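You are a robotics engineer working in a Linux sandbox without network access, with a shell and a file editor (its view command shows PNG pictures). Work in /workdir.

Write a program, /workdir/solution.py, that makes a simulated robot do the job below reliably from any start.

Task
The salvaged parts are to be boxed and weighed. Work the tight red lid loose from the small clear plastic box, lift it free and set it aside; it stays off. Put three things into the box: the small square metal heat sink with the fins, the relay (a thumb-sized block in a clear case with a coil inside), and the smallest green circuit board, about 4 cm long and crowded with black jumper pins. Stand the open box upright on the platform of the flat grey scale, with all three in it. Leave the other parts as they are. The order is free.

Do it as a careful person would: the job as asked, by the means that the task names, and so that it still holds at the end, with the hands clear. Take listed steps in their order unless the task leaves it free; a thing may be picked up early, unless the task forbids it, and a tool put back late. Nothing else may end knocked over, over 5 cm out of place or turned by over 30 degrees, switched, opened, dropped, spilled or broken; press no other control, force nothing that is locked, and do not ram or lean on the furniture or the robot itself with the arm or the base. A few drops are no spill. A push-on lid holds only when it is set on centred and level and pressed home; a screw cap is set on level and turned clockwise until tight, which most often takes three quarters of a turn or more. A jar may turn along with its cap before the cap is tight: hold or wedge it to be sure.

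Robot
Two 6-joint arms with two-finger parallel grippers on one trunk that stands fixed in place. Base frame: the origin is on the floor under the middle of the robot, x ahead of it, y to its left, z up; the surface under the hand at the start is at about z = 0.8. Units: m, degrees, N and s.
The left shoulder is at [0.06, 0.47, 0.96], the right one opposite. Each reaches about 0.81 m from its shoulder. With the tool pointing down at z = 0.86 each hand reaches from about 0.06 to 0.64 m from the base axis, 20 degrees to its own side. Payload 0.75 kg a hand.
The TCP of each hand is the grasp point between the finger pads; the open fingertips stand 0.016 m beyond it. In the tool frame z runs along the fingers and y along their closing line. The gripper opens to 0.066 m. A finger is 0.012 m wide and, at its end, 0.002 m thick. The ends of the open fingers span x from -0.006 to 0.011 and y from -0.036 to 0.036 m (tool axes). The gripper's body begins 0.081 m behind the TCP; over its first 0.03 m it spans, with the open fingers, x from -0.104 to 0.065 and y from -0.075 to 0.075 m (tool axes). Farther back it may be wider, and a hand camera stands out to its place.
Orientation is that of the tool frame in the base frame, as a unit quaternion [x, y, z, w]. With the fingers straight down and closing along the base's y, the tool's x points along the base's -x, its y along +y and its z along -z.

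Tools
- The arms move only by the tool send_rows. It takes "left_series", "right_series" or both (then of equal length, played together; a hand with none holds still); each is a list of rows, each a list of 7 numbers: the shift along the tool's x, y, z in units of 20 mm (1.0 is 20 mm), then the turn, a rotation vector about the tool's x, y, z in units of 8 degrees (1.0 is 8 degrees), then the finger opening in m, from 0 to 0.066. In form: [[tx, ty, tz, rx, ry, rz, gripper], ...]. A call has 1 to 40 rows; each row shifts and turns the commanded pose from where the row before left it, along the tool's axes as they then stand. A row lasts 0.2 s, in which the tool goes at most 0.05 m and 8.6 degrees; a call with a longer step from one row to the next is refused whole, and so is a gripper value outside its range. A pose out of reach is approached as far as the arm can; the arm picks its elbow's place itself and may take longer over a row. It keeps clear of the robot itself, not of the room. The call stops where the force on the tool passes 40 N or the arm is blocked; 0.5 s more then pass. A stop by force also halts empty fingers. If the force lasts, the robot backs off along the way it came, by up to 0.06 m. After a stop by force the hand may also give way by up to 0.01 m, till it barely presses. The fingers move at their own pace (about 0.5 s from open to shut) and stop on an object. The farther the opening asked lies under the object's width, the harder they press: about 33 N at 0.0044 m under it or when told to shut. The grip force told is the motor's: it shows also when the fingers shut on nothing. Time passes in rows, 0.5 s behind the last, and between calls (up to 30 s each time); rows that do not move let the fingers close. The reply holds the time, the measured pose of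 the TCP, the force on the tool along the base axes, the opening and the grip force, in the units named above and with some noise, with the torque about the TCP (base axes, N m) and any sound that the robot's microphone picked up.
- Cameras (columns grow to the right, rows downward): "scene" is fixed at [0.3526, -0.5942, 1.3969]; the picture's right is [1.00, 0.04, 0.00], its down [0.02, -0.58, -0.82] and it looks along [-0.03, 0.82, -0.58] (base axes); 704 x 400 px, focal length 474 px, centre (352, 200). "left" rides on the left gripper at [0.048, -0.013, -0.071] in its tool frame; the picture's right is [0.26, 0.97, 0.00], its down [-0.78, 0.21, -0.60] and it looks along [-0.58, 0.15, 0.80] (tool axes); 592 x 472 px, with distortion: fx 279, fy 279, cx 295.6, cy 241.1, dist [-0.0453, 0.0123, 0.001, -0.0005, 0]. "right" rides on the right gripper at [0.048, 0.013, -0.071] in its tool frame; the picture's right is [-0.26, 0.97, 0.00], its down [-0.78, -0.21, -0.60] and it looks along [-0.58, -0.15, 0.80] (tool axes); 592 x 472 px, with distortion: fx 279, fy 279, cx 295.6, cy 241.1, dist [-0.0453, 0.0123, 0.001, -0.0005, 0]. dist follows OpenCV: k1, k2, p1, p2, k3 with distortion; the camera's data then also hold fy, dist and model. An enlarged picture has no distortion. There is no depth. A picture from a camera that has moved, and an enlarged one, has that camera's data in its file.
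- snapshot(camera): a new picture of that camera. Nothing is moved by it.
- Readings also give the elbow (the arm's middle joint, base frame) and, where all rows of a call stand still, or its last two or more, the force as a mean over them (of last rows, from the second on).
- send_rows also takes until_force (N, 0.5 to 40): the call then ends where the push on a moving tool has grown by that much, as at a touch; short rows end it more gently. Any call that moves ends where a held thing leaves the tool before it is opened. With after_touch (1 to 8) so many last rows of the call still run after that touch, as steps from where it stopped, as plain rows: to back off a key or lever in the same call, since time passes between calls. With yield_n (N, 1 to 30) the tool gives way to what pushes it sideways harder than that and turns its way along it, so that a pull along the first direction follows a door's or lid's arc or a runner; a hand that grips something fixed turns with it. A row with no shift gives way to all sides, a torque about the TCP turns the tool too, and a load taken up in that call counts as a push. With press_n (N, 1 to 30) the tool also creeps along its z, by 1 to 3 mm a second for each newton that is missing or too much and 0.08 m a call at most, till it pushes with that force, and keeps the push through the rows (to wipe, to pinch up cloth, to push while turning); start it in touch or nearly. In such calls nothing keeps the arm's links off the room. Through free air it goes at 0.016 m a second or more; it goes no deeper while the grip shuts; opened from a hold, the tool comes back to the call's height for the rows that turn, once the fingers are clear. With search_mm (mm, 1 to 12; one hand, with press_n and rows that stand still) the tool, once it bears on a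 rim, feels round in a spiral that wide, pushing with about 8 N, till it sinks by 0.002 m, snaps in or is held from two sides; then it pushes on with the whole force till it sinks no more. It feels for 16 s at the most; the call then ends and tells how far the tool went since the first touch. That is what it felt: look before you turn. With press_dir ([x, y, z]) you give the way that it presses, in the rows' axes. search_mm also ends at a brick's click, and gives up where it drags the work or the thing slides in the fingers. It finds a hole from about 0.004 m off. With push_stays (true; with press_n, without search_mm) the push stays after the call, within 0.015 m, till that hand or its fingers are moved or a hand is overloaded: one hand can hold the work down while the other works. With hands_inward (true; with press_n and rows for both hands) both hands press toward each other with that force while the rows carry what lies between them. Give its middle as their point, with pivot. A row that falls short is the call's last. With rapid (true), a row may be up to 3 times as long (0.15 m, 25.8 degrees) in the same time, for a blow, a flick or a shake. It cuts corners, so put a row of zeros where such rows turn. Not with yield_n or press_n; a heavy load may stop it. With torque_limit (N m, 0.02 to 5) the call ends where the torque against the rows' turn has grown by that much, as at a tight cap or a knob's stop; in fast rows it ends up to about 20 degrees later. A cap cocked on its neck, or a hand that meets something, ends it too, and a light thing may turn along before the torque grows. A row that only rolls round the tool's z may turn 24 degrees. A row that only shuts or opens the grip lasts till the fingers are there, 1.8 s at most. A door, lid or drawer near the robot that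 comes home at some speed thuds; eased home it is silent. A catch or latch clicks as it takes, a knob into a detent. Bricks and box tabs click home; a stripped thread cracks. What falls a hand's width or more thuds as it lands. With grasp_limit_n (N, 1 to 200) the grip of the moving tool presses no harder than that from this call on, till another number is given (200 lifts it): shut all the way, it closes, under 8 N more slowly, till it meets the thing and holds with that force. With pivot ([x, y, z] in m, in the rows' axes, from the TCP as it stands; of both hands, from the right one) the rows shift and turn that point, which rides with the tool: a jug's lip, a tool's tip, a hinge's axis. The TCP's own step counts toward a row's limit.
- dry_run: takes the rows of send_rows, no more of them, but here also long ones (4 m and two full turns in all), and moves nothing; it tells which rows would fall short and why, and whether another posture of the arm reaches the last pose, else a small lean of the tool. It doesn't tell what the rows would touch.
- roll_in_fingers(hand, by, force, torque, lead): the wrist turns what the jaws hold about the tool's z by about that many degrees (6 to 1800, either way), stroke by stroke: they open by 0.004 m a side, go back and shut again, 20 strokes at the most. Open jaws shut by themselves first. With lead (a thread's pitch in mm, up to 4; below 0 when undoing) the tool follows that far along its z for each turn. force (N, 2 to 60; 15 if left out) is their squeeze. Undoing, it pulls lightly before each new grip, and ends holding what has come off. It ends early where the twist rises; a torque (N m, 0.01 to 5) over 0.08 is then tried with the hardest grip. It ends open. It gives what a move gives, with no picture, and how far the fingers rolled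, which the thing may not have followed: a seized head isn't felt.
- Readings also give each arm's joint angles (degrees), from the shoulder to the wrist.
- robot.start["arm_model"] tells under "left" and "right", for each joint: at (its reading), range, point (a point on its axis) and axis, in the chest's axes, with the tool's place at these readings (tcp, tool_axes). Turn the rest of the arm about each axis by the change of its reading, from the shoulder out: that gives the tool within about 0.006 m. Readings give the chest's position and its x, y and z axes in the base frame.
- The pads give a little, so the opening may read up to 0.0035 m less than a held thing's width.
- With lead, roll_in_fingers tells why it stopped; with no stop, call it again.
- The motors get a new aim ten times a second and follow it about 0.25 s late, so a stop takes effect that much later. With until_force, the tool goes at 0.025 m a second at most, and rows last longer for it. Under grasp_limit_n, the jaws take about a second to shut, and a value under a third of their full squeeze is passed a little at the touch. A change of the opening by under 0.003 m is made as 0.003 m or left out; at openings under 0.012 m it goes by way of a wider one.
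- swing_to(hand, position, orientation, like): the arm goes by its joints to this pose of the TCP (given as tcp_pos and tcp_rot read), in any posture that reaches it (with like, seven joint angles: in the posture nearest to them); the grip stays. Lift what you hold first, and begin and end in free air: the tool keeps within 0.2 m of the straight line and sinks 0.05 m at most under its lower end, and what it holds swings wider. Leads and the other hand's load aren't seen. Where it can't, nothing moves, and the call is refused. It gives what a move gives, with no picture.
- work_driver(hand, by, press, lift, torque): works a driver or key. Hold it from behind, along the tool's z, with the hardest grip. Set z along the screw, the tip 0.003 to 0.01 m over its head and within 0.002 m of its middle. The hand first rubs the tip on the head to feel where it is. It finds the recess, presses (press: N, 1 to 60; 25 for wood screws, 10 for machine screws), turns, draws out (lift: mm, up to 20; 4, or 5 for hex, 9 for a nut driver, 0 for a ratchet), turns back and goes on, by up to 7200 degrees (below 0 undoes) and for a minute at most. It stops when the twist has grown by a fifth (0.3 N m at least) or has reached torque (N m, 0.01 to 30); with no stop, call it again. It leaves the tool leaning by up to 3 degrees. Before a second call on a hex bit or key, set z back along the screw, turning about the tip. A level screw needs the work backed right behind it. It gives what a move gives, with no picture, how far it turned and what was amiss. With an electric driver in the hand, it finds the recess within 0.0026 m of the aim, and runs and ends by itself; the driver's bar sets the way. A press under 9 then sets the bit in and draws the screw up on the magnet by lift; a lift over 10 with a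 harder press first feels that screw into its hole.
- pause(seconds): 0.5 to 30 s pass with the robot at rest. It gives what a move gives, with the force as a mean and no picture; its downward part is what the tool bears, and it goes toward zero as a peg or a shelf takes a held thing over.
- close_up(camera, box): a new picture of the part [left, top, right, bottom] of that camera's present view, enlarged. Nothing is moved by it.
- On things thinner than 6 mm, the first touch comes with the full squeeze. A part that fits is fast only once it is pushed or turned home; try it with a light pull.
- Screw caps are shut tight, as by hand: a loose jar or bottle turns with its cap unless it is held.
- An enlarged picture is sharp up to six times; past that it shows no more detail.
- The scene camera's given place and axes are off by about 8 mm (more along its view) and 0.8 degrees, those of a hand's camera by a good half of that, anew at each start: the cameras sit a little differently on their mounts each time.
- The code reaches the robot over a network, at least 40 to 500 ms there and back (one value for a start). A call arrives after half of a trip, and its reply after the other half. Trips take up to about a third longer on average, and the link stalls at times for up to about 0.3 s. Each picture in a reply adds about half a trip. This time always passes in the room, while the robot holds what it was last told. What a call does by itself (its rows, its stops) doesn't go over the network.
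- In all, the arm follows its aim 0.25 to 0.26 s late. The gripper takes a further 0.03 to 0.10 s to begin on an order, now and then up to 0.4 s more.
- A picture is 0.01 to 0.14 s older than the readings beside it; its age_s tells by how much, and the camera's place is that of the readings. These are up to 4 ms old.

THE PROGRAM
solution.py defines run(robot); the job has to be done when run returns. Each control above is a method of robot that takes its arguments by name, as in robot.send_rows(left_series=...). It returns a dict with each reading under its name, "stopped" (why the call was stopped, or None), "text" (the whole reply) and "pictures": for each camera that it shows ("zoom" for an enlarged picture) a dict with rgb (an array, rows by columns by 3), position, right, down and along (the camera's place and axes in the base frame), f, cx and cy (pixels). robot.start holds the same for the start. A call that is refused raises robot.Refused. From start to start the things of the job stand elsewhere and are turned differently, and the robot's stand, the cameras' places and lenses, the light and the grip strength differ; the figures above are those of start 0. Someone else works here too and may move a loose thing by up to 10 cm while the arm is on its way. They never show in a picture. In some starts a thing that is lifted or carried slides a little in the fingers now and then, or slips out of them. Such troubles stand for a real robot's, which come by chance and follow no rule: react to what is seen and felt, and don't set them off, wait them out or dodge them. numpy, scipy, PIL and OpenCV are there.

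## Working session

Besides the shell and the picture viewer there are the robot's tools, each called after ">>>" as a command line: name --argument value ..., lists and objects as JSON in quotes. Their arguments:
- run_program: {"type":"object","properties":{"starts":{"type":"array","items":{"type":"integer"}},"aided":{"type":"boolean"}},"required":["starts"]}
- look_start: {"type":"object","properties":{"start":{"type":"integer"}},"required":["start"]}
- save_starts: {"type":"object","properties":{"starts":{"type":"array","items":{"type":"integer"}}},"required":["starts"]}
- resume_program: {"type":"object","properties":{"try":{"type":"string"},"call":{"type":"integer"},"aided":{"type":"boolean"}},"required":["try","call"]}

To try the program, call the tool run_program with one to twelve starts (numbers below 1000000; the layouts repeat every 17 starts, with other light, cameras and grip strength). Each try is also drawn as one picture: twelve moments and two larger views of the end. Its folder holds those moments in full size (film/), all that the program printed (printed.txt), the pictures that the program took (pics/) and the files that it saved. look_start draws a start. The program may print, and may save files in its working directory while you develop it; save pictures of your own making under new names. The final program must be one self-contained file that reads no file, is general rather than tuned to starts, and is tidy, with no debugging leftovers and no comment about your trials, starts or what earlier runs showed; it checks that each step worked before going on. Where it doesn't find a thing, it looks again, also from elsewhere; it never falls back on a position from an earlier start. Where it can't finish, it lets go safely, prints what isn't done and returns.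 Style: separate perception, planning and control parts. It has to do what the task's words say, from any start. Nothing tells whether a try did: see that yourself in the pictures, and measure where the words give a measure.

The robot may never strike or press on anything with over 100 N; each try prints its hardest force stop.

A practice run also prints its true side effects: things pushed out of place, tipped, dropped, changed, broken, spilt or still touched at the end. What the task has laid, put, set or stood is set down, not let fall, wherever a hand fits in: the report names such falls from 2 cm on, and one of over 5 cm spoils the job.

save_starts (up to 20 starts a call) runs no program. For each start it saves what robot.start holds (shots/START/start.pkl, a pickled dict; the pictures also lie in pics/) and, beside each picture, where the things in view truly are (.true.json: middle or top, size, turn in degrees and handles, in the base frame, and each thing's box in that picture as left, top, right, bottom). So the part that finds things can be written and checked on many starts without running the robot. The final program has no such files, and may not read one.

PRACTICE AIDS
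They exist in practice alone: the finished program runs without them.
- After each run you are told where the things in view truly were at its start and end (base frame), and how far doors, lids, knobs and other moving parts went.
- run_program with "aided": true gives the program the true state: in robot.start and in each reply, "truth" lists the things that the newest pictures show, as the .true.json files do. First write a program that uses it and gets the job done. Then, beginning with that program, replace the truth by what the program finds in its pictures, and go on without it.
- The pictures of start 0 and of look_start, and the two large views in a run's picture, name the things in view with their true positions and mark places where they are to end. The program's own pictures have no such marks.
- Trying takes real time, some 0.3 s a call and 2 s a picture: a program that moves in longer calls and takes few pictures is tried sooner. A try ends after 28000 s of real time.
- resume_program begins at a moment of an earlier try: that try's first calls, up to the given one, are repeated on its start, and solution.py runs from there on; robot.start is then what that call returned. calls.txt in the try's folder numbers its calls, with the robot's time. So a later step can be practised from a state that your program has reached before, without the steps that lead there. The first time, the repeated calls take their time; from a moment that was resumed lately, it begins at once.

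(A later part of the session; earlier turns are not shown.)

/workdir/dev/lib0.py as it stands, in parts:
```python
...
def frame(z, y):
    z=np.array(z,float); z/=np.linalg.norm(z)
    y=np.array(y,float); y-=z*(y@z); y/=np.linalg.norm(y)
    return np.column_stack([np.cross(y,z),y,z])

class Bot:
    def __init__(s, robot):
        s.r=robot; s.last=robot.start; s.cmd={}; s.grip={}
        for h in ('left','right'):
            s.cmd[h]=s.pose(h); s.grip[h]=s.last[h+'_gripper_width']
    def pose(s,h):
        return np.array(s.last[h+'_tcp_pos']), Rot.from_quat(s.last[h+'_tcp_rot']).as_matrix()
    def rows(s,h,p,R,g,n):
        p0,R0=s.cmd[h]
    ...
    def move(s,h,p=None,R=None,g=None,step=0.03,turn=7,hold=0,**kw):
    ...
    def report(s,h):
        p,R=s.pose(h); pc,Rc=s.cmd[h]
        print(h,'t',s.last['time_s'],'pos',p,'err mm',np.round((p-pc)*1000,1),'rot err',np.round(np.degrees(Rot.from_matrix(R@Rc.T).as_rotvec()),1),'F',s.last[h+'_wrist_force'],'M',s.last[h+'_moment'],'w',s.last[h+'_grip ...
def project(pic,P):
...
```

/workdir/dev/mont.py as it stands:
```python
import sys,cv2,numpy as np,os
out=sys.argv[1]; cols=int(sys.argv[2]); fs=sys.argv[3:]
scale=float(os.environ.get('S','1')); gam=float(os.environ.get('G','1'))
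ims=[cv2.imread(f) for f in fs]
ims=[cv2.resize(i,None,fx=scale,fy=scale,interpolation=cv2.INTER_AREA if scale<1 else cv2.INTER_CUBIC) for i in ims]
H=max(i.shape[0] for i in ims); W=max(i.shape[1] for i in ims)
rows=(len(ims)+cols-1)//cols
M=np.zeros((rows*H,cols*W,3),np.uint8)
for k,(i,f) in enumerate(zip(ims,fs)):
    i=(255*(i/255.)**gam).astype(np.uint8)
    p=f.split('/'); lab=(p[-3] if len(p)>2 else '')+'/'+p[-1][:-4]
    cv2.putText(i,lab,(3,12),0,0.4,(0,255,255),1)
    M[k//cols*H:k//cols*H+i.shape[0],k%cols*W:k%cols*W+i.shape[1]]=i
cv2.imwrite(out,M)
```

View /workdir/dev/a.png

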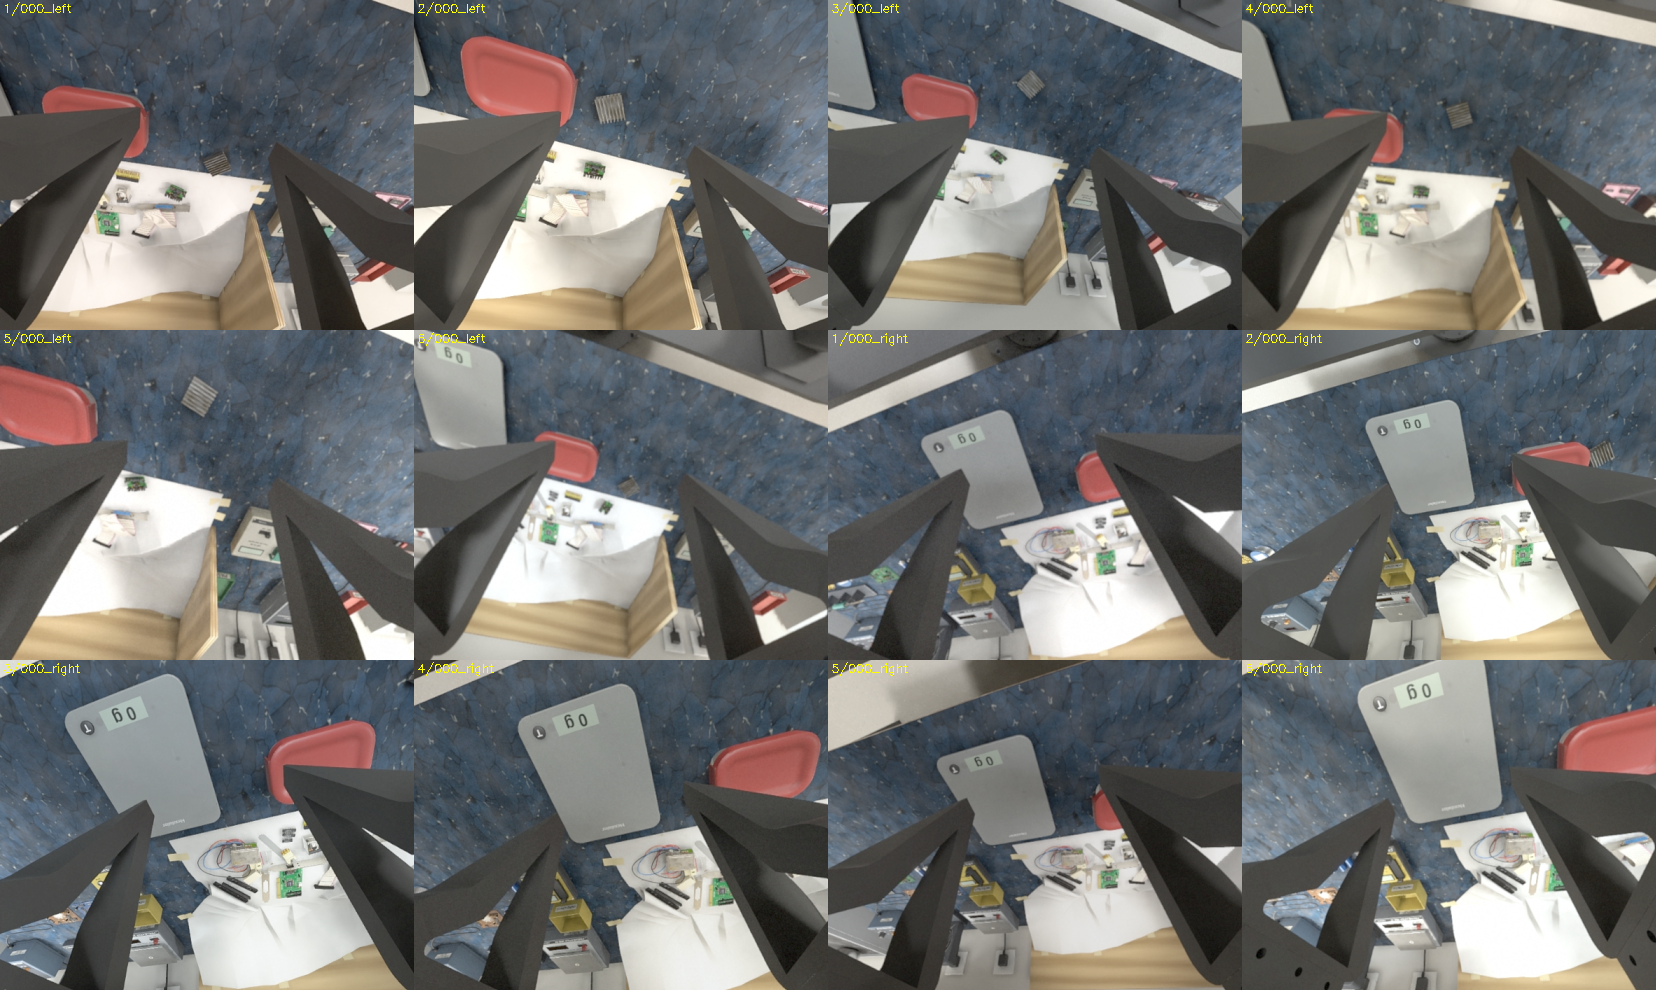

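View /workdir/dev/b.png

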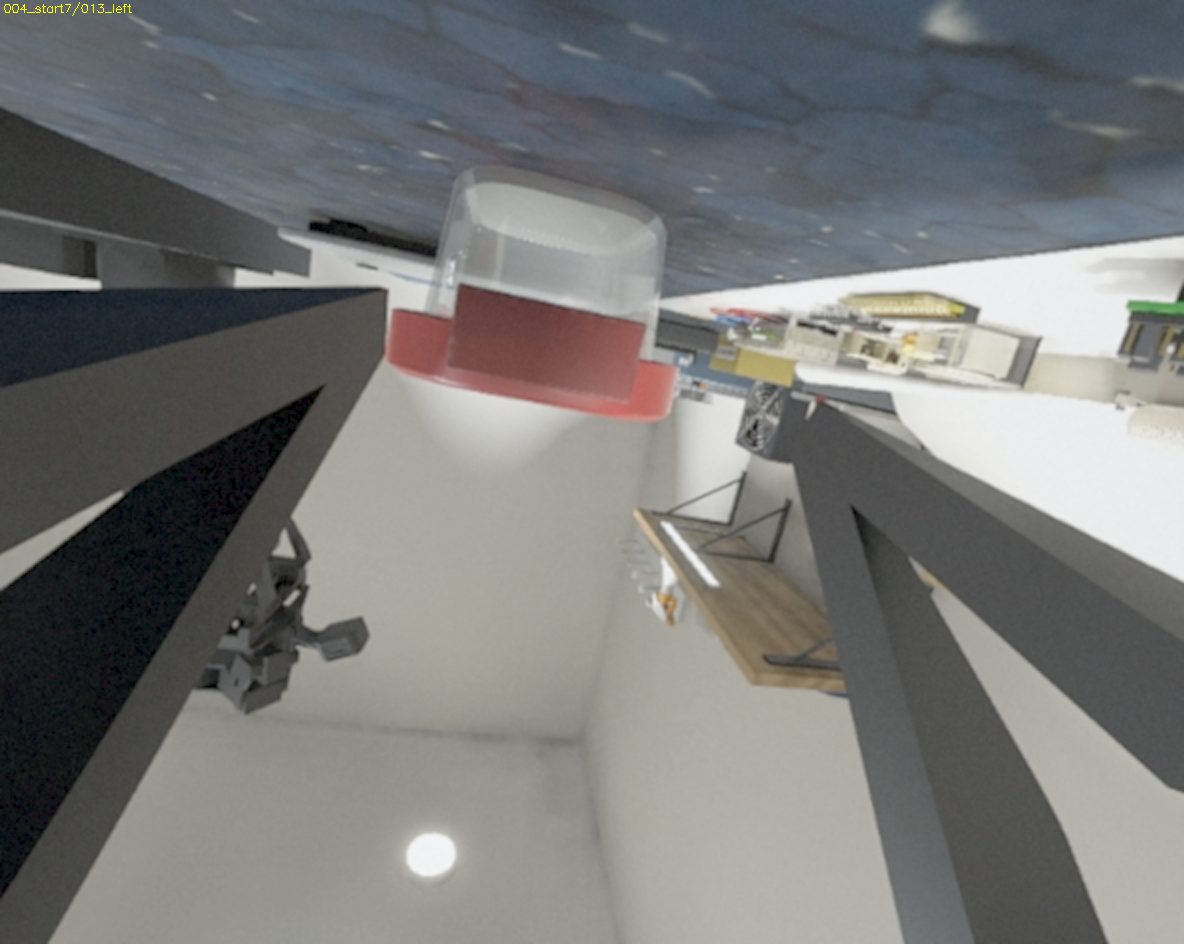

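```bash
cd /workdir; cat > dev/e1.py <<'E'
def run(robot):
    b=Bot(robot)
    out=[]
    for h,s in (('left',1),('right',-1)):
        b.move(h,[0.42,s*0.3,1.12],frame([0,0,-1],[0,1,0]))
        b.move(h,[0.55,s*0.3,1.3],frame([1,0,0.3],[0,1,0]))
        for g in (0.066,0.045,0.024):
            b.move(h,g=g,hold=3)
            r=robot.snapshot(camera=h)
            out.append((h,b.last[h+'_gripper_width'],b.pose(h),r['pictures'][h]))
    pickle.dump(out,open('fing.pkl','wb'))
E
cat dev/lib0.py dev/e1.py > solution.py
```

```text
(no output)
```

>>> run_program --starts '[0,1,2,3,4,5]' --aided true

```text
start 0: the program ran to its end; ended at 23 s after 16 calls; force stops 0; side effects: none; picture: runs/005_start0/film.png
truly, at the start (base frame, m): parts box middle [0.42, 0.13, 0.826], turned -90.0 degrees; heat sink middle [0.467, 0.363, 0.807], turned 131.0 degrees; jumper board middle [0.552, 0.258, 0.811], turned 176.0 degrees; clear relay middle [0.598, 0.142, 0.812], turned -83.0 degrees; parts scale pan top [0.398, -0.1, 0.818], turned -90.0 degrees; parts scale tare button middle [0.294, -0.155, 0.819], slid to -0.0 (shut 0.0, open 0.002); parts scale middle [0.38, -0.1, 0.809], turned -90.0 degrees; lid middle [0.42, 0.13, 0.851], turned -90.0 degrees; tin signal modulator middle [0.578, 0.007, 0.813], turned -98.0 degrees; red wire middle [0.581, -0.017, 0.803]; 20-pin memory chip marked 006 middle [0.554, 0.1, 0.805], turned -102.0 degrees; orange wire middle [0.589, -0.016, 0.805]; blue wire middle [0.59, -0.031, 0.804]; 20-pin memory chip marked 005 middle [0.564, 0.099, 0.805], turned -112.0 degrees; black wire middle [0.601, -0.022, 0.807]; black wire middle [0.602, -0.034, 0.808]
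truly, at the end (base frame, m): parts box middle [0.42, 0.13, 0.826], turned -90.0 degrees; heat sink middle [0.467, 0.363, 0.807], turned 131.0 degrees; jumper board middle [0.552, 0.258, 0.811], turned 176.0 degrees; clear relay middle [0.598, 0.142, 0.812], turned -83.0 degrees; parts scale pan top [0.398, -0.1, 0.818], turned -90.0 degrees; safety goggles middle [0.92, -0.52, 1.257], turned -85.0 degrees
truly, parts that move: parts scale tare button slides from 0 (shut) to 2 (open) mm: -0 at the start, -0 to -0 on the way, -0 at the end; chip tester power switch slides from 0 (shut) to 12 (open) mm: 0 at the start, 0 to 0 on the way, 0 at the end; cell contact slider slides from 0 (shut) to 7 (open) mm: 0 at the start, 0 to 0 on the way, 0 at the end
left t 1.4 pos [0.4165 0.2994 1.1201] err mm [-3.5 -0.6  0.1] rot err [-0.2 -0.1  0. ] F [-13.0, 6.8, -11.7] M [-0.06, -0.31, 0.06] w 0.066 0.1 q [25.5, 8.5, 0.0, 67.6, 0.1, 103.7, 25.4]  
left t 5.3 pos [0.547  0.2993 1.3019] err mm [-3.  -0.7  1.9] rot err [-0.9  0.4 -0.2] F [-3.9, 2.2, 2.8] M [0.01, 0.22, -0.25] w 0.066 0.0 q [30.0, -3.4, 0.0, 96.7, -124.3, 35.5, 121.6]  
left t 6.8 pos [0.5473 0.2993 1.303 ] err mm [-2.7 -0.7  3. ] rot err [-0.5 -0.1 -0.3] F [-2.9, 1.1, 1.6] M [-0.04, 0.22, -0.16] w 0.066 0.0 q [29.9, -3.3, 0.0, 96.7, -125.4, 35.7, 122.3]  
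left t 8.7 pos [0.5485 0.3001 1.302 ] err mm [-1.5  0.1  2. ] rot err [-0.4  0.1 -0.3] F [-1.2, -0.2, 2.0] M [-0.07, -0.05, 0.11] w 0.045 0.1 q [29.7, -3.3, 0.0, 96.7, -125.4, 35.3, 122.3]  
left t 10.6 pos [0.5485 0.3007 1.3022] err mm [-1.5  0.7  2.2] rot err [-0.4 -0.1 -0.1] F [-4.5, 3.2, 1.2] M [-0.05, 0.21, -0.28] w 0.0239 0.1 q [29.7, -3.3, 0.0, 96.7, -125.5, 35.6, 122.2]  
right t 13.8 pos [ 0.4228 -0.2985  1.109 ] err mm [  2.8   1.5 -11. ] rot err [0.  1.8 0.1] F [-1.2, -0.8, -9.8] M [0.11, -0.4, -0.08] w 0.066 0.1 q [24.9, 10.7, 0.0, 66.8, 0.8, 104.2, 24.9]  
right t 17.6 pos [ 0.547  -0.3046  1.3036] err mm [-3.  -4.6  3.6] rot err [1.3 0.7 0.4] F [-3.8, -2.3, 1.9] M [-0.05, 0.22, 0.33] w 0.066 0.2 q [29.3, -3.9, 0.0, 96.8, -124.0, 34.6, 121.9]  
right t 19.1 pos [ 0.5471 -0.3044  1.3038] err mm [-2.9 -4.4  3.8] rot err [1.1 0.4 0.3] F [-3.5, -3.1, 0.9] M [-0.03, 0.26, 0.32] w 0.066 0.1 q [29.3, -3.9, 0.0, 96.8, -124.4, 34.8, 122.0]  
right t 21.0 pos [ 0.5475 -0.3057  1.3046] err mm [-2.5 -5.7  4.6] rot err [1.1 0.  0.2] F [-1.7, -4.1, 1.5] M [-0.16, 0.17, 0.32] w 0.045 0.0 q [29.1, -3.8, 0.0, 96.8, -125.1, 34.8, 122.7]  
right t 23.0 pos [ 0.5477 -0.3054  1.3043] err mm [-2.3 -5.4  4.3] rot err [1.1 0.1 0.3] F [-5.4, -1.1, -1.3] M [0.1, -0.22, -0.26] w 0.0239 0.1 q [29.1, -3.8, 0.0, 96.8, -125.1, 34.8, 122.7]

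start 1: the program ran to its end; ended at 22 s after 16 calls; force stops 0; side effects: none; picture: runs/005_start1/film.png
truly, at the start (base frame, m): parts box middle [0.42, 0.03, 0.826], turned -90.0 degrees; heat sink middle [0.489, 0.22, 0.807], turned 37.0 degrees; jumper board middle [0.573, 0.151, 0.811], turned -113.0 degrees; clear relay middle [0.598, 0.042, 0.812], turned -83.0 degrees; parts scale pan top [0.398, -0.2, 0.818], turned -90.0 degrees; lid middle [0.42, 0.03, 0.851], turned -90.0 degrees; parts scale middle [0.38, -0.2, 0.809], turned -90.0 degrees; parts scale tare button middle [0.294, -0.255, 0.819], slid to -0.0 (shut 0.0, open 0.002); edge connector adapter middle [0.55, 0.051, 0.804], turned -95.0 degrees; 20-pin memory chip marked 006 middle [0.554, 0.0, 0.805], turned -102.0 degrees; 20-pin memory chip marked 005 middle [0.564, -0.001, 0.805], turned -112.0 degrees; 16-pin memory chip middle [0.578, -0.004, 0.805], turned -98.0 degrees; printer port bracket middle [0.627, 0.128, 0.813], turned -82.0 degrees; tin signal modulator middle [0.578, -0.093, 0.813], turned -98.0 degrees; slot cover middle [0.597, -0.028, 0.805], turned -59.0 degrees; nylon plug middle [0.618, -0.005, 0.808], turned -66.0 degrees
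truly, at the end (base frame, m): parts box middle [0.42, 0.03, 0.826], turned -90.0 degrees; heat sink middle [0.489, 0.22, 0.807], turned 37.0 degrees; jumper board middle [0.573, 0.151, 0.811], turned -113.0 degrees; clear relay middle [0.598, 0.042, 0.812], turned -83.0 degrees; parts scale pan top [0.398, -0.2, 0.818], turned -90.0 degrees; insulating tape middle [0.84, -0.45, 1.229], turned -90.0 degrees
truly, parts that move: parts scale tare button slides from 0 (shut) to 2 (open) mm: -0 at the start, -0 to -0 on the way, -0 at the end; test socket lid turns from 0 (shut) to 105 (open) degrees: -0 at the start, -0 to -0 on the way, -0 at the end; cell contact slider slides from 0 (shut) to 7 (open) mm: 0 at the start, 0 to 0 on the way, 0 at the end
left t 2.0 pos [0.4165 0.3006 1.1203] err mm [-3.5  0.6  0.3] rot err [-0.5  0.2  0.2] F [-16.4, 6.4, -12.4] M [-0.06, -0.38, 0.05] w 0.066 0.0 q [25.2, 8.6, 0.0, 67.5, 0.4, 104.0, 25.4]  
left t 5.8 pos [0.5475 0.3014 1.3027] err mm [-2.5  1.4  2.7] rot err [-1.1  0.3 -0.1] F [-3.5, 3.6, 0.5] M [0.01, 0.23, -0.28] w 0.066 0.1 q [29.8, -3.5, 0.0, 96.6, -124.3, 35.4, 121.7]  
left t 7.1 pos [0.5473 0.3012 1.3039] err mm [-2.7  1.2  3.9] rot err [-0.7 -0.1 -0. ] F [-4.5, 2.3, 2.0] M [-0.01, 0.3, -0.31] w 0.066 0.0 q [29.7, -3.4, 0.0, 96.6, -125.0, 35.6, 122.0]  
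left t 8.8 pos [0.5484 0.3025 1.3035] err mm [-1.6  2.5  3.5] rot err [-0.7 -0.1 -0. ] F [-3.5, -0.9, 1.3] M [-0.19, -0.1, 0.33] w 0.0451 0.0 q [29.4, -3.4, 0.0, 96.6, -125.2, 35.4, 122.3]  
left t 10.5 pos [0.5485 0.3025 1.3033] err mm [-1.5  2.5  3.3] rot err [-0.7 -0.1 -0. ] F [-2.3, -0.2, 0.3] M [-0.16, -0.04, 0.19] w 0.024 0.0 q [29.4, -3.4, 0.0, 96.6, -125.3, 35.4, 122.3]  
right t 13.1 pos [ 0.4202 -0.2993  1.1154] err mm [ 0.2  0.7 -4.6] rot err [0.1 0.9 0. ] F [-11.0, -3.2, -13.0] M [0.09, -0.34, -0.02] w 0.066 0.1 q [25.1, 9.8, 0.0, 66.8, 0.5, 104.3, 25.2]  
right t 16.8 pos [ 0.5471 -0.3024  1.3023] err mm [-2.9 -2.4  2.3] rot err [1.4 0.6 0.3] F [-3.2, -1.5, 2.7] M [-0.02, 0.21, 0.32] w 0.066 0.0 q [29.7, -3.7, 0.0, 96.8, -124.1, 35.2, 121.9]  
right t 18.2 pos [ 0.5474 -0.3031  1.303 ] err mm [-2.6 -3.1  3. ] rot err [0.9 0.1 0.3] F [-1.5, -0.5, 3.9] M [0.01, 0.22, 0.23] w 0.066 0.0 q [29.5, -3.6, 0.0, 96.9, -124.9, 35.2, 122.3]  
right t 19.9 pos [ 0.5472 -0.3037  1.3041] err mm [-2.8 -3.7  4.1] rot err [ 1.5 -0.2  0.3] F [0.0, -1.6, 5.3] M [0.01, 0.29, 0.32] w 0.0451 0.0 q [29.4, -3.6, 0.0, 96.9, -125.6, 35.6, 123.5]  
right t 21.5 pos [ 0.5479 -0.3041  1.3032] err mm [-2.1 -4.1  3.2] rot err [ 1.4 -0.1  0.3] F [-3.5, 0.9, 1.8] M [0.2, -0.13, -0.29] w 0.024 0.1 q [29.3, -3.6, 0.0, 96.9, -125.6, 35.4, 123.4]

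start 2: the program ran to its end; ended at 22 s after 16 calls; force stops 0; side effects: none; picture: runs/005_start2/film.png
truly, at the start (base frame, m): parts box middle [0.42, 0.08, 0.826], turned -90.0 degrees; heat sink middle [0.431, 0.198, 0.807], turned 117.0 degrees; jumper board middle [0.553, 0.2, 0.811], turned -88.0 degrees; clear relay middle [0.598, 0.092, 0.812], turned -83.0 degrees; parts scale pan top [0.398, -0.15, 0.818], turned -90.0 degrees; lid middle [0.42, 0.08, 0.851], turned -90.0 degrees; parts scale tare button middle [0.294, -0.205, 0.819], slid to -0.0 (shut 0.0, open 0.002); parts scale middle [0.38, -0.15, 0.809], turned -90.0 degrees; edge connector adapter middle [0.55, 0.101, 0.804], turned -95.0 degrees; 20-pin memory chip marked 006 middle [0.554, 0.05, 0.805], turned -102.0 degrees; 20-pin memory chip marked 005 middle [0.564, 0.049, 0.805], turned -112.0 degrees; printer port bracket middle [0.627, 0.178, 0.813], turned -82.0 degrees; 16-pin memory chip middle [0.578, 0.046, 0.805], turned -98.0 degrees; nylon plug middle [0.618, 0.045, 0.808], turned -66.0 degrees; ribbon cable middle [0.669, 0.164, 0.818], its own corners [[0.634, 0.199, 0.807], [0.64, 0.166, 0.806], [0.742, 0.112, 0.804], [0.754, 0.144, 0.805]], 73% lying open; slot cover middle [0.597, 0.022, 0.805], turned -59.0 degrees
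truly, at the end (base frame, m): parts box middle [0.42, 0.08, 0.826], turned -90.0 degrees; heat sink middle [0.431, 0.198, 0.807], turned 117.0 degrees; jumper board middle [0.553, 0.2, 0.811], turned -88.0 degrees; clear relay middle [0.598, 0.092, 0.812], turned -83.0 degrees; parts scale pan top [0.398, -0.15, 0.818], turned -90.0 degrees; safety goggles middle [0.92, -0.57, 1.257], turned -85.0 degrees
truly, parts that move: parts scale tare button slides from 0 (shut) to 2 (open) mm: -0 at the start, -0 to -0 on the way, -0 at the end; chip tester test key slides from 0 (shut) to 2 (open) mm: -0 at the start, -0 to -0 on the way, -0 at the end; test socket lid turns from 0 (shut) to 105 (open) degrees: -0 at the start, -0 to -0 on the way, -0 at the end; cell contact slider slides from 0 (shut) to 7 (open) mm: 0 at the start, 0 to 0 on the way, 0 at the end; cell tester load key slides from 0 (shut) to 2 (open) mm: -0 at the start, -0 to -0 on the way, -0 at the end
left t 1.6 pos [0.4199 0.2981 1.1153] err mm [-0.1 -1.9 -4.7] rot err [0.1 0.7 0. ] F [-10.0, 5.2, -11.1] M [-0.12, -0.41, 0.08] w 0.066 0.1 q [25.4, 9.7, 0.0, 66.9, 0.2, 104.1, 25.5]  
left t 5.5 pos [0.5454 0.3008 1.3039] err mm [-4.6  0.8  3.9] rot err [-1.   0.2 -0.2] F [-2.6, 2.1, 1.3] M [0.03, 0.27, -0.35] w 0.066 0.0 q [29.9, -3.8, 0.0, 96.9, -124.3, 35.3, 121.7]  
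left t 6.9 pos [0.546  0.3014 1.3047] err mm [-4.   1.4  4.7] rot err [-0.7 -0.4 -0.2] F [-2.1, 1.8, 2.2] M [0.09, 0.28, -0.38] w 0.066 0.0 q [29.8, -3.7, 0.0, 96.9, -125.5, 35.7, 122.5]  
left t 8.7 pos [0.5466 0.3021 1.3043] err mm [-3.4  2.1  4.3] rot err [-0.7 -0.3 -0.2] F [-1.6, -0.3, 1.9] M [-0.13, -0.07, 0.18] w 0.045 0.0 q [29.6, -3.6, 0.0, 96.9, -125.5, 35.6, 122.6]  
left t 10.5 pos [0.5468 0.3021 1.3039] err mm [-3.2  2.1  3.9] rot err [-0.7 -0.1 -0.2] F [-0.8, -0.9, 1.2] M [-0.04, -0.2, 0.26] w 0.0239 0.1 q [29.6, -3.6, 0.0, 96.9, -125.5, 35.6, 122.6]  
right t 13.1 pos [ 0.4198 -0.2995  1.1111] err mm [-0.2  0.5 -8.9] rot err [-0.2  1.1  0.2] F [-5.6, -2.9, -10.0] M [0.13, -0.44, -0.09] w 0.066 0.0 q [25.2, 9.6, 0.0, 67.8, 0.3, 103.6, 25.1]  
right t 16.9 pos [ 0.5476 -0.3039  1.3038] err mm [-2.4 -3.9  3.8] rot err [1.2 0.3 0.3] F [-2.1, -0.7, 4.7] M [-0.04, 0.23, 0.29] w 0.066 0.1 q [29.4, -3.7, 0.0, 96.7, -124.7, 35.0, 122.3]  
right t 18.4 pos [ 0.5484 -0.3035  1.3034] err mm [-1.6 -3.5  3.4] rot err [0.8 0.  0.1] F [-4.4, -2.8, 0.9] M [-0.04, 0.23, 0.35] w 0.066 0.0 q [29.3, -3.5, 0.0, 96.7, -125.3, 35.2, 122.5]  
right t 20.1 pos [ 0.5488 -0.3044  1.303 ] err mm [-1.2 -4.4  3. ] rot err [1.1 0.  0.1] F [-3.1, 0.6, 0.5] M [0.13, -0.14, -0.27] w 0.045 0.1 q [29.2, -3.5, 0.0, 96.8, -125.4, 35.2, 122.9]  
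right t 21.9 pos [ 0.5492 -0.3047  1.3025] err mm [-0.8 -4.7  2.5] rot err [1.  0.1 0.1] F [-2.9, 0.5, 1.2] M [0.17, -0.18, -0.34] w 0.0239 0.0 q [29.1, -3.4, 0.0, 96.8, -125.4, 35.1, 122.9]

start 3: the program ran to its end; ended at 22 s after 16 calls; force stops 0; side effects: none; picture: runs/005_start3/film.png
truly, at the start (base frame, m): parts box middle [0.42, 0.08, 0.826], turned -90.0 degrees; heat sink middle [0.351, 0.24, 0.807], turned 150.0 degrees; jumper board middle [0.546, 0.208, 0.811], turned 58.0 degrees; clear relay middle [0.598, 0.092, 0.812], turned -83.0 degrees; parts scale pan top [0.398, -0.15, 0.818], turned -90.0 degrees; lid middle [0.42, 0.08, 0.851], turned -90.0 degrees; parts scale middle [0.38, -0.15, 0.809], turned -90.0 degrees; parts scale tare button middle [0.294, -0.205, 0.819], slid to -0.0 (shut 0.0, open 0.002); tin signal modulator middle [0.578, -0.043, 0.813], turned -98.0 degrees; 20-pin memory chip marked 006 middle [0.554, 0.05, 0.805], turned -102.0 degrees; red wire middle [0.581, -0.067, 0.803]; 20-pin memory chip marked 005 middle [0.564, 0.049, 0.805], turned -112.0 degrees; orange wire middle [0.589, -0.066, 0.805]; blue wire middle [0.59, -0.081, 0.804]; 16-pin memory chip middle [0.578, 0.046, 0.805], turned -98.0 degrees; black wire middle [0.601, -0.072, 0.807]
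truly, at the end (base frame, m): parts box middle [0.42, 0.08, 0.826], turned -90.0 degrees; heat sink middle [0.351, 0.24, 0.807], turned 150.0 degrees; jumper board middle [0.546, 0.208, 0.811], turned 58.0 degrees; clear relay middle [0.598, 0.092, 0.812], turned -83.0 degrees; parts scale pan top [0.398, -0.15, 0.818], turned -90.0 degrees; safety goggles middle [0.92, -0.57, 1.257], turned -85.0 degrees
truly, parts that move: parts scale tare button slides from 0 (shut) to 2 (open) mm: -0 at the start, -0 to -0 on the way, -0 at the end; cell contact slider slides from 0 (shut) to 7 (open) mm: 0 at the start, 0 to 0 on the way, 0 at the end; cell tester load key slides from 0 (shut) to 2 (open) mm: -0 at the start, -0 to -0 on the way, -0 at the end
left t 1.8 pos [0.4164 0.3007 1.1204] err mm [-3.6  0.7  0.4] rot err [-0.1  0.2  0. ] F [-14.3, 6.4, -8.2] M [0.23, 0.37, 0.06] w 0.0659 0.1 q [25.3, 8.7, 0.0, 67.3, 0.2, 104.2, 25.3]  
left t 5.5 pos [0.5477 0.3007 1.3017] err mm [-2.3  0.7  1.7] rot err [-0.9  0.6 -0.5] F [-4.2, 2.6, 2.0] M [0.05, 0.25, -0.35] w 0.0659 0.1 q [29.7, -3.5, 0.0, 96.7, -124.4, 35.0, 121.9]  
left t 6.9 pos [0.5478 0.3006 1.3027] err mm [-2.2  0.6  2.7] rot err [-0.4 -0.1 -0.3] F [-2.6, 2.5, 3.0] M [0.01, 0.26, -0.29] w 0.0659 0.1 q [29.7, -3.4, 0.0, 96.8, -125.5, 35.4, 122.2]  
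left t 8.6 pos [0.5485 0.301  1.3018] err mm [-1.5  1.   1.8] rot err [-0.4  0.   0. ] F [-4.4, 4.1, 0.7] M [0.19, 0.2, -0.34] w 0.0449 0.0 q [29.7, -3.2, 0.0, 96.8, -125.4, 35.7, 122.2]  
left t 10.2 pos [0.5486 0.301  1.3015] err mm [-1.4  1.   1.5] rot err [-0.6  0.  -0.1] F [-2.8, -0.8, 1.7] M [-0.1, -0.04, 0.18] w 0.0239 0.1 q [29.6, -3.2, 0.0, 96.8, -125.4, 35.7, 122.4]  
right t 12.9 pos [ 0.4217 -0.2997  1.1112] err mm [ 1.7  0.3 -8.8] rot err [ 0.2  1.1 -0.1] F [7.6, 3.8, -0.6] M [0.14, -0.42, -0.04] w 0.0659 0.0 q [24.9, 9.9, 0.0, 67.4, 0.7, 103.6, 25.1]  
right t 16.7 pos [ 0.5465 -0.3032  1.3041] err mm [-3.5 -3.2  4.1] rot err [1.4 0.2 0.2] F [-3.1, -1.7, 2.6] M [-0.03, 0.23, 0.35] w 0.0659 0.0 q [29.6, -3.8, 0.0, 96.8, -124.5, 35.3, 122.3]  
right t 18.1 pos [ 0.5466 -0.3032  1.3049] err mm [-3.4 -3.2  4.9] rot err [ 1.  -0.1  0.1] F [-3.1, -2.2, 2.5] M [-0.05, 0.25, 0.33] w 0.0659 0.0 q [29.5, -3.7, 0.0, 96.8, -125.3, 35.4, 122.6]  
right t 19.7 pos [ 0.5473 -0.3043  1.3044] err mm [-2.7 -4.3  4.4] rot err [ 1.  -0.1  0.1] F [-4.1, -1.4, -0.9] M [0.12, -0.19, -0.33] w 0.0449 0.0 q [29.3, -3.7, 0.0, 96.8, -125.3, 35.3, 122.6]  
right t 21.4 pos [ 0.5474 -0.3045  1.3043] err mm [-2.6 -4.5  4.3] rot err [ 1.  -0.1  0.1] F [-2.5, -3.5, 0.8] M [-0.14, 0.17, 0.36] w 0.0239 0.1 q [29.3, -3.7, 0.0, 96.8, -125.3, 35.3, 122.7]

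start 4: the program ran to its end; ended at 22 s after 16 calls; force stops 0; side effects: none; picture: runs/005_start4/film.png
truly, at the start (base frame, m): parts box middle [0.42, 0.08, 0.826], turned -90.0 degrees; heat sink middle [0.374, 0.247, 0.807], turned -154.0 degrees; jumper board middle [0.571, 0.187, 0.811], turned -93.0 degrees; clear relay middle [0.598, 0.092, 0.812], turned -83.0 degrees; parts scale pan top [0.398, -0.15, 0.818], turned -90.0 degrees; parts scale middle [0.38, -0.15, 0.809], turned -90.0 degrees; parts scale tare button middle [0.294, -0.205, 0.819], slid to -0.0 (shut 0.0, open 0.002); lid middle [0.42, 0.08, 0.851], turned -90.0 degrees; tin signal modulator middle [0.578, -0.043, 0.813], turned -98.0 degrees; red wire middle [0.581, -0.067, 0.803]; orange wire middle [0.589, -0.066, 0.805]; blue wire middle [0.59, -0.081, 0.804]; 20-pin memory chip marked 006 middle [0.554, 0.05, 0.805], turned -102.0 degrees; black wire middle [0.601, -0.072, 0.807]; black wire middle [0.602, -0.084, 0.808]; 20-pin memory chip marked 005 middle [0.564, 0.049, 0.805], turned -112.0 degrees
truly, at the end (base frame, m): parts box middle [0.42, 0.08, 0.826], turned -90.0 degrees; heat sink middle [0.374, 0.247, 0.807], turned -154.0 degrees; jumper board middle [0.571, 0.187, 0.811], turned -93.0 degrees; clear relay middle [0.598, 0.092, 0.812], turned -83.0 degrees; parts scale pan top [0.398, -0.15, 0.818], turned -90.0 degrees; safety goggles middle [0.92, -0.57, 1.257], turned -85.0 degrees
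truly, parts that move: parts scale tare button slides from 0 (shut) to 2 (open) mm: -0 at the start, -0 to -0 on the way, -0 at the end; cell contact slider slides from 0 (shut) to 7 (open) mm: 0 at the start, 0 to 0 on the way, 0 at the end; cell tester load key slides from 0 (shut) to 2 (open) mm: -0 at the start, -0 to -0 on the way, -0 at the end
left t 1.8 pos [0.4167 0.299  1.1224] err mm [-3.3 -1.   2.4] rot err [-0.5 -0.3  0.1] F [-14.1, 7.1, -11.2] M [-0.08, -0.38, 0.03] w 0.066 0.1 q [25.5, 8.5, 0.0, 67.2, 0.2, 103.8, 25.6]  
left t 5.6 pos [0.546  0.3018 1.3043] err mm [-4.   1.8  4.3] rot err [-1.1  0.1 -0.6] F [0.5, -0.3, 5.4] M [0.04, 0.29, -0.34] w 0.066 0.1 q [29.6, -3.9, 0.0, 96.9, -124.9, 35.0, 122.5]  
left t 7.0 pos [0.5469 0.3015 1.3037] err mm [-3.1  1.5  3.7] rot err [-0.6 -0.1 -0.3] F [-2.2, 0.7, 4.2] M [0.02, 0.32, -0.34] w 0.066 0.0 q [29.6, -3.6, 0.0, 96.9, -125.5, 35.4, 122.5]  
left t 8.8 pos [0.5471 0.3019 1.3033] err mm [-2.9  1.9  3.3] rot err [-0.7 -0.1 -0.2] F [-3.0, 2.4, 0.8] M [0.17, 0.14, -0.39] w 0.0451 0.0 q [29.6, -3.6, 0.0, 96.9, -125.4, 35.5, 122.5]  
left t 10.6 pos [0.5475 0.3023 1.3024] err mm [-2.5  2.3  2.4] rot err [-0.6  0.1 -0.3] F [-3.6, 0.2, -0.4] M [-0.23, -0.2, 0.31] w 0.024 0.0 q [29.5, -3.6, 0.0, 96.9, -125.4, 35.2, 122.5]  
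right t 13.1 pos [ 0.4227 -0.3004  1.1076] err mm [  2.7  -0.4 -12.4] rot err [-0.2  1.7  0.1] F [-0.1, 0.0, -10.1] M [0.06, -0.37, -0.09] w 0.066 0.1 q [24.8, 10.4, 0.0, 67.5, 0.5, 103.8, 24.8]  
right t 16.9 pos [ 0.5461 -0.3042  1.3034] err mm [-3.9 -4.2  3.4] rot err [1.2 0.4 0.4] F [-6.6, -3.9, -0.1] M [-0.01, 0.27, 0.3] w 0.066 0.1 q [29.4, -4.1, 0.0, 97.1, -124.5, 34.8, 122.2]  
right t 18.3 pos [ 0.5465 -0.304   1.3038] err mm [-3.5 -4.   3.8] rot err [0.8 0.2 0.4] F [-7.2, -2.9, 0.0] M [-0.01, 0.28, 0.29] w 0.066 0.1 q [29.3, -4.0, 0.0, 97.1, -125.1, 34.8, 122.4]  
right t 20.1 pos [ 0.5465 -0.305   1.304 ] err mm [-3.5 -5.   4. ] rot err [1.  0.  0.1] F [-4.9, -3.0, 1.6] M [-0.05, 0.25, 0.29] w 0.0451 0.2 q [29.3, -3.9, 0.0, 97.1, -125.1, 35.1, 122.4]  
right t 21.8 pos [ 0.5465 -0.3045  1.3047] err mm [-3.5 -4.5  4.7] rot err [ 1.2 -0.1  0.4] F [-6.4, -1.8, -0.4] M [0.1, 0.1, 0.0] w 0.024 0.0 q [29.3, -3.9, 0.0, 97.1, -125.6, 35.1, 123.1]

start 5: the program ran to its end; ended at 27 s after 16 calls; force stops 0; side effects: none; picture: runs/005_start5/film.png
truly, at the start (base frame, m): parts box middle [0.47, 0.08, 0.826], turned -90.0 degrees; heat sink middle [0.403, 0.288, 0.807], turned -16.0 degrees; jumper board middle [0.583, 0.205, 0.811], turned -70.0 degrees; clear relay middle [0.648, 0.092, 0.812], turned -83.0 degrees; parts scale pan top [0.448, -0.15, 0.818], turned -90.0 degrees; parts scale tare button middle [0.344, -0.205, 0.819], slid to -0.0 (shut 0.0, open 0.002); lid middle [0.47, 0.08, 0.851], turned -90.0 degrees; parts scale middle [0.43, -0.15, 0.809], turned -90.0 degrees; chip tester power switch middle [0.617, 0.494, 0.845], slid to 0.0 (shut 0.0, open 0.012); edge connector adapter middle [0.6, 0.102, 0.804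], turned -95.0 degrees; printer port bracket middle [0.677, 0.178, 0.813], turned -82.0 degrees; 20-pin memory chip marked 006 middle [0.604, 0.051, 0.805], turned -102.0 degrees; chip tester middle [0.645, 0.52, 0.828], turned -90.0 degrees; tin signal modulator middle [0.628, -0.043, 0.813], turned -98.0 degrees; 20-pin memory chip marked 005 middle [0.614, 0.05, 0.805], turned -112.0 degrees; red wire middle [0.631, -0.067, 0.803]
truly, at the end (base frame, m): heat sink middle [0.403, 0.288, 0.807], turned -16.0 degrees; jumper board middle [0.583, 0.205, 0.811], turned -70.0 degrees; clear relay middle [0.648, 0.092, 0.812], turned -83.0 degrees; parts scale pan top [0.448, -0.15, 0.818], turned -90.0 degrees
truly, parts that move: parts scale tare button slides from 0 (shut) to 2 (open) mm: -0 at the start, -0 to -0 on the way, -0 at the end; chip tester power switch slides from 0 (shut) to 12 (open) mm: 0 at the start, 0 to 0 on the way, 0 at the end; cell contact slider slides from 0 (shut) to 7 (open) mm: 0 at the start, 0 to 0 on the way, 0 at the end; cell tester load key slides from 0 (shut) to 2 (open) mm: -0 at the start, -0 to -0 on the way, -0 at the end
left t 1.1 pos [0.4161 0.2997 1.1207] err mm [-3.9 -0.3  0.7] rot err [-0.1 -0.2  0. ] F [-16.6, 5.8, -12.0] M [-0.11, -0.23, 0.05] w 0.066 0.0 q [25.5, 8.4, 0.0, 67.6, 0.0, 103.8, 25.5]  
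left t 5.3 pos [0.5467 0.3015 1.306 ] err mm [-3.3  1.5  6. ] rot err [-0.5 -0.1 -0.2] F [-1.8, 0.3, 5.1] M [0.04, 0.23, -0.31] w 0.066 0.1 q [29.7, -3.6, 0.0, 96.4, -124.9, 35.4, 121.7]  
left t 7.0 pos [0.5468 0.3013 1.3063] err mm [-3.2  1.3  6.3] rot err [-0.5 -0.5 -0.2] F [-1.1, 0.5, 4.9] M [0.03, 0.29, -0.28] w 0.066 0.1 q [29.7, -3.5, 0.0, 96.5, -125.6, 35.6, 122.2]  
left t 9.6 pos [0.5471 0.3015 1.3056] err mm [-2.9  1.5  5.6] rot err [-0.7 -0.5 -0.2] F [-2.3, -0.3, 2.8] M [-0.14, -0.01, 0.09] w 0.045 0.0 q [29.7, -3.5, 0.0, 96.6, -125.6, 35.6, 122.5]  
left t 12.2 pos [0.5474 0.3019 1.3058] err mm [-2.6  1.9  5.8] rot err [-0.4 -0.7 -0.1] F [-3.4, -1.2, 2.6] M [-0.15, -0.07, 0.22] w 0.024 0.0 q [29.5, -3.4, 0.0, 96.6, -126.2, 35.6, 122.8]  
right t 15.7 pos [ 0.4218 -0.2988  1.1085] err mm [  1.8   1.2 -11.5] rot err [ 0.   1.4 -0.2] F [-3.5, -0.5, -10.2] M [0.11, -0.35, -0.07] w 0.066 0.1 q [25.0, 10.2, 0.0, 67.6, 0.6, 103.5, 25.3]  
right t 19.8 pos [ 0.547  -0.304   1.3041] err mm [-3.  -4.   4.1] rot err [1.5 0.3 0.3] F [-3.4, -1.8, 2.0] M [-0.07, 0.23, 0.24] w 0.066 0.0 q [29.4, -3.9, 0.0, 96.9, -124.5, 35.0, 122.4]  
right t 21.5 pos [ 0.5472 -0.3038  1.3043] err mm [-2.8 -3.8  4.3] rot err [1.2 0.1 0.3] F [-4.1, -2.3, 1.7] M [-0.01, 0.24, 0.28] w 0.066 0.0 q [29.4, -3.8, 0.0, 96.9, -124.9, 35.1, 122.5]  
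right t 24.0 pos [ 0.5483 -0.3042  1.3033] err mm [-1.7 -4.2  3.3] rot err [ 1.  -0.1  0.1] F [-2.9, 0.7, 0.5] M [0.15, -0.12, -0.34] w 0.045 0.0 q [29.2, -3.5, 0.0, 96.9, -125.7, 35.3, 123.0]  
right t 26.4 pos [ 0.5485 -0.3042  1.3028] err mm [-1.5 -4.2  2.8] rot err [ 0.9 -0.1  0.2] F [0.0, 2.1, 2.2] M [0.14, -0.12, -0.28] w 0.024 0.1 q [29.2, -3.5, 0.0, 96.9, -125.7, 35.3, 123.1]
```

```bash
cd /workdir; sed -i "s/^class Bot:/_LOG=[]\ndef log(*a):\n    with open('log.txt','a') as f: print(*a,file=f)\n\nclass Bot:/; s/        print(h,'t'/        log(h,'t'/" dev/lib0.py; G=0.6 python3 dev/mont.py dev/a.png 3 $(ls runs/005_start0/pics/*.png | tail -n +4)
```

```text
(no output)
```

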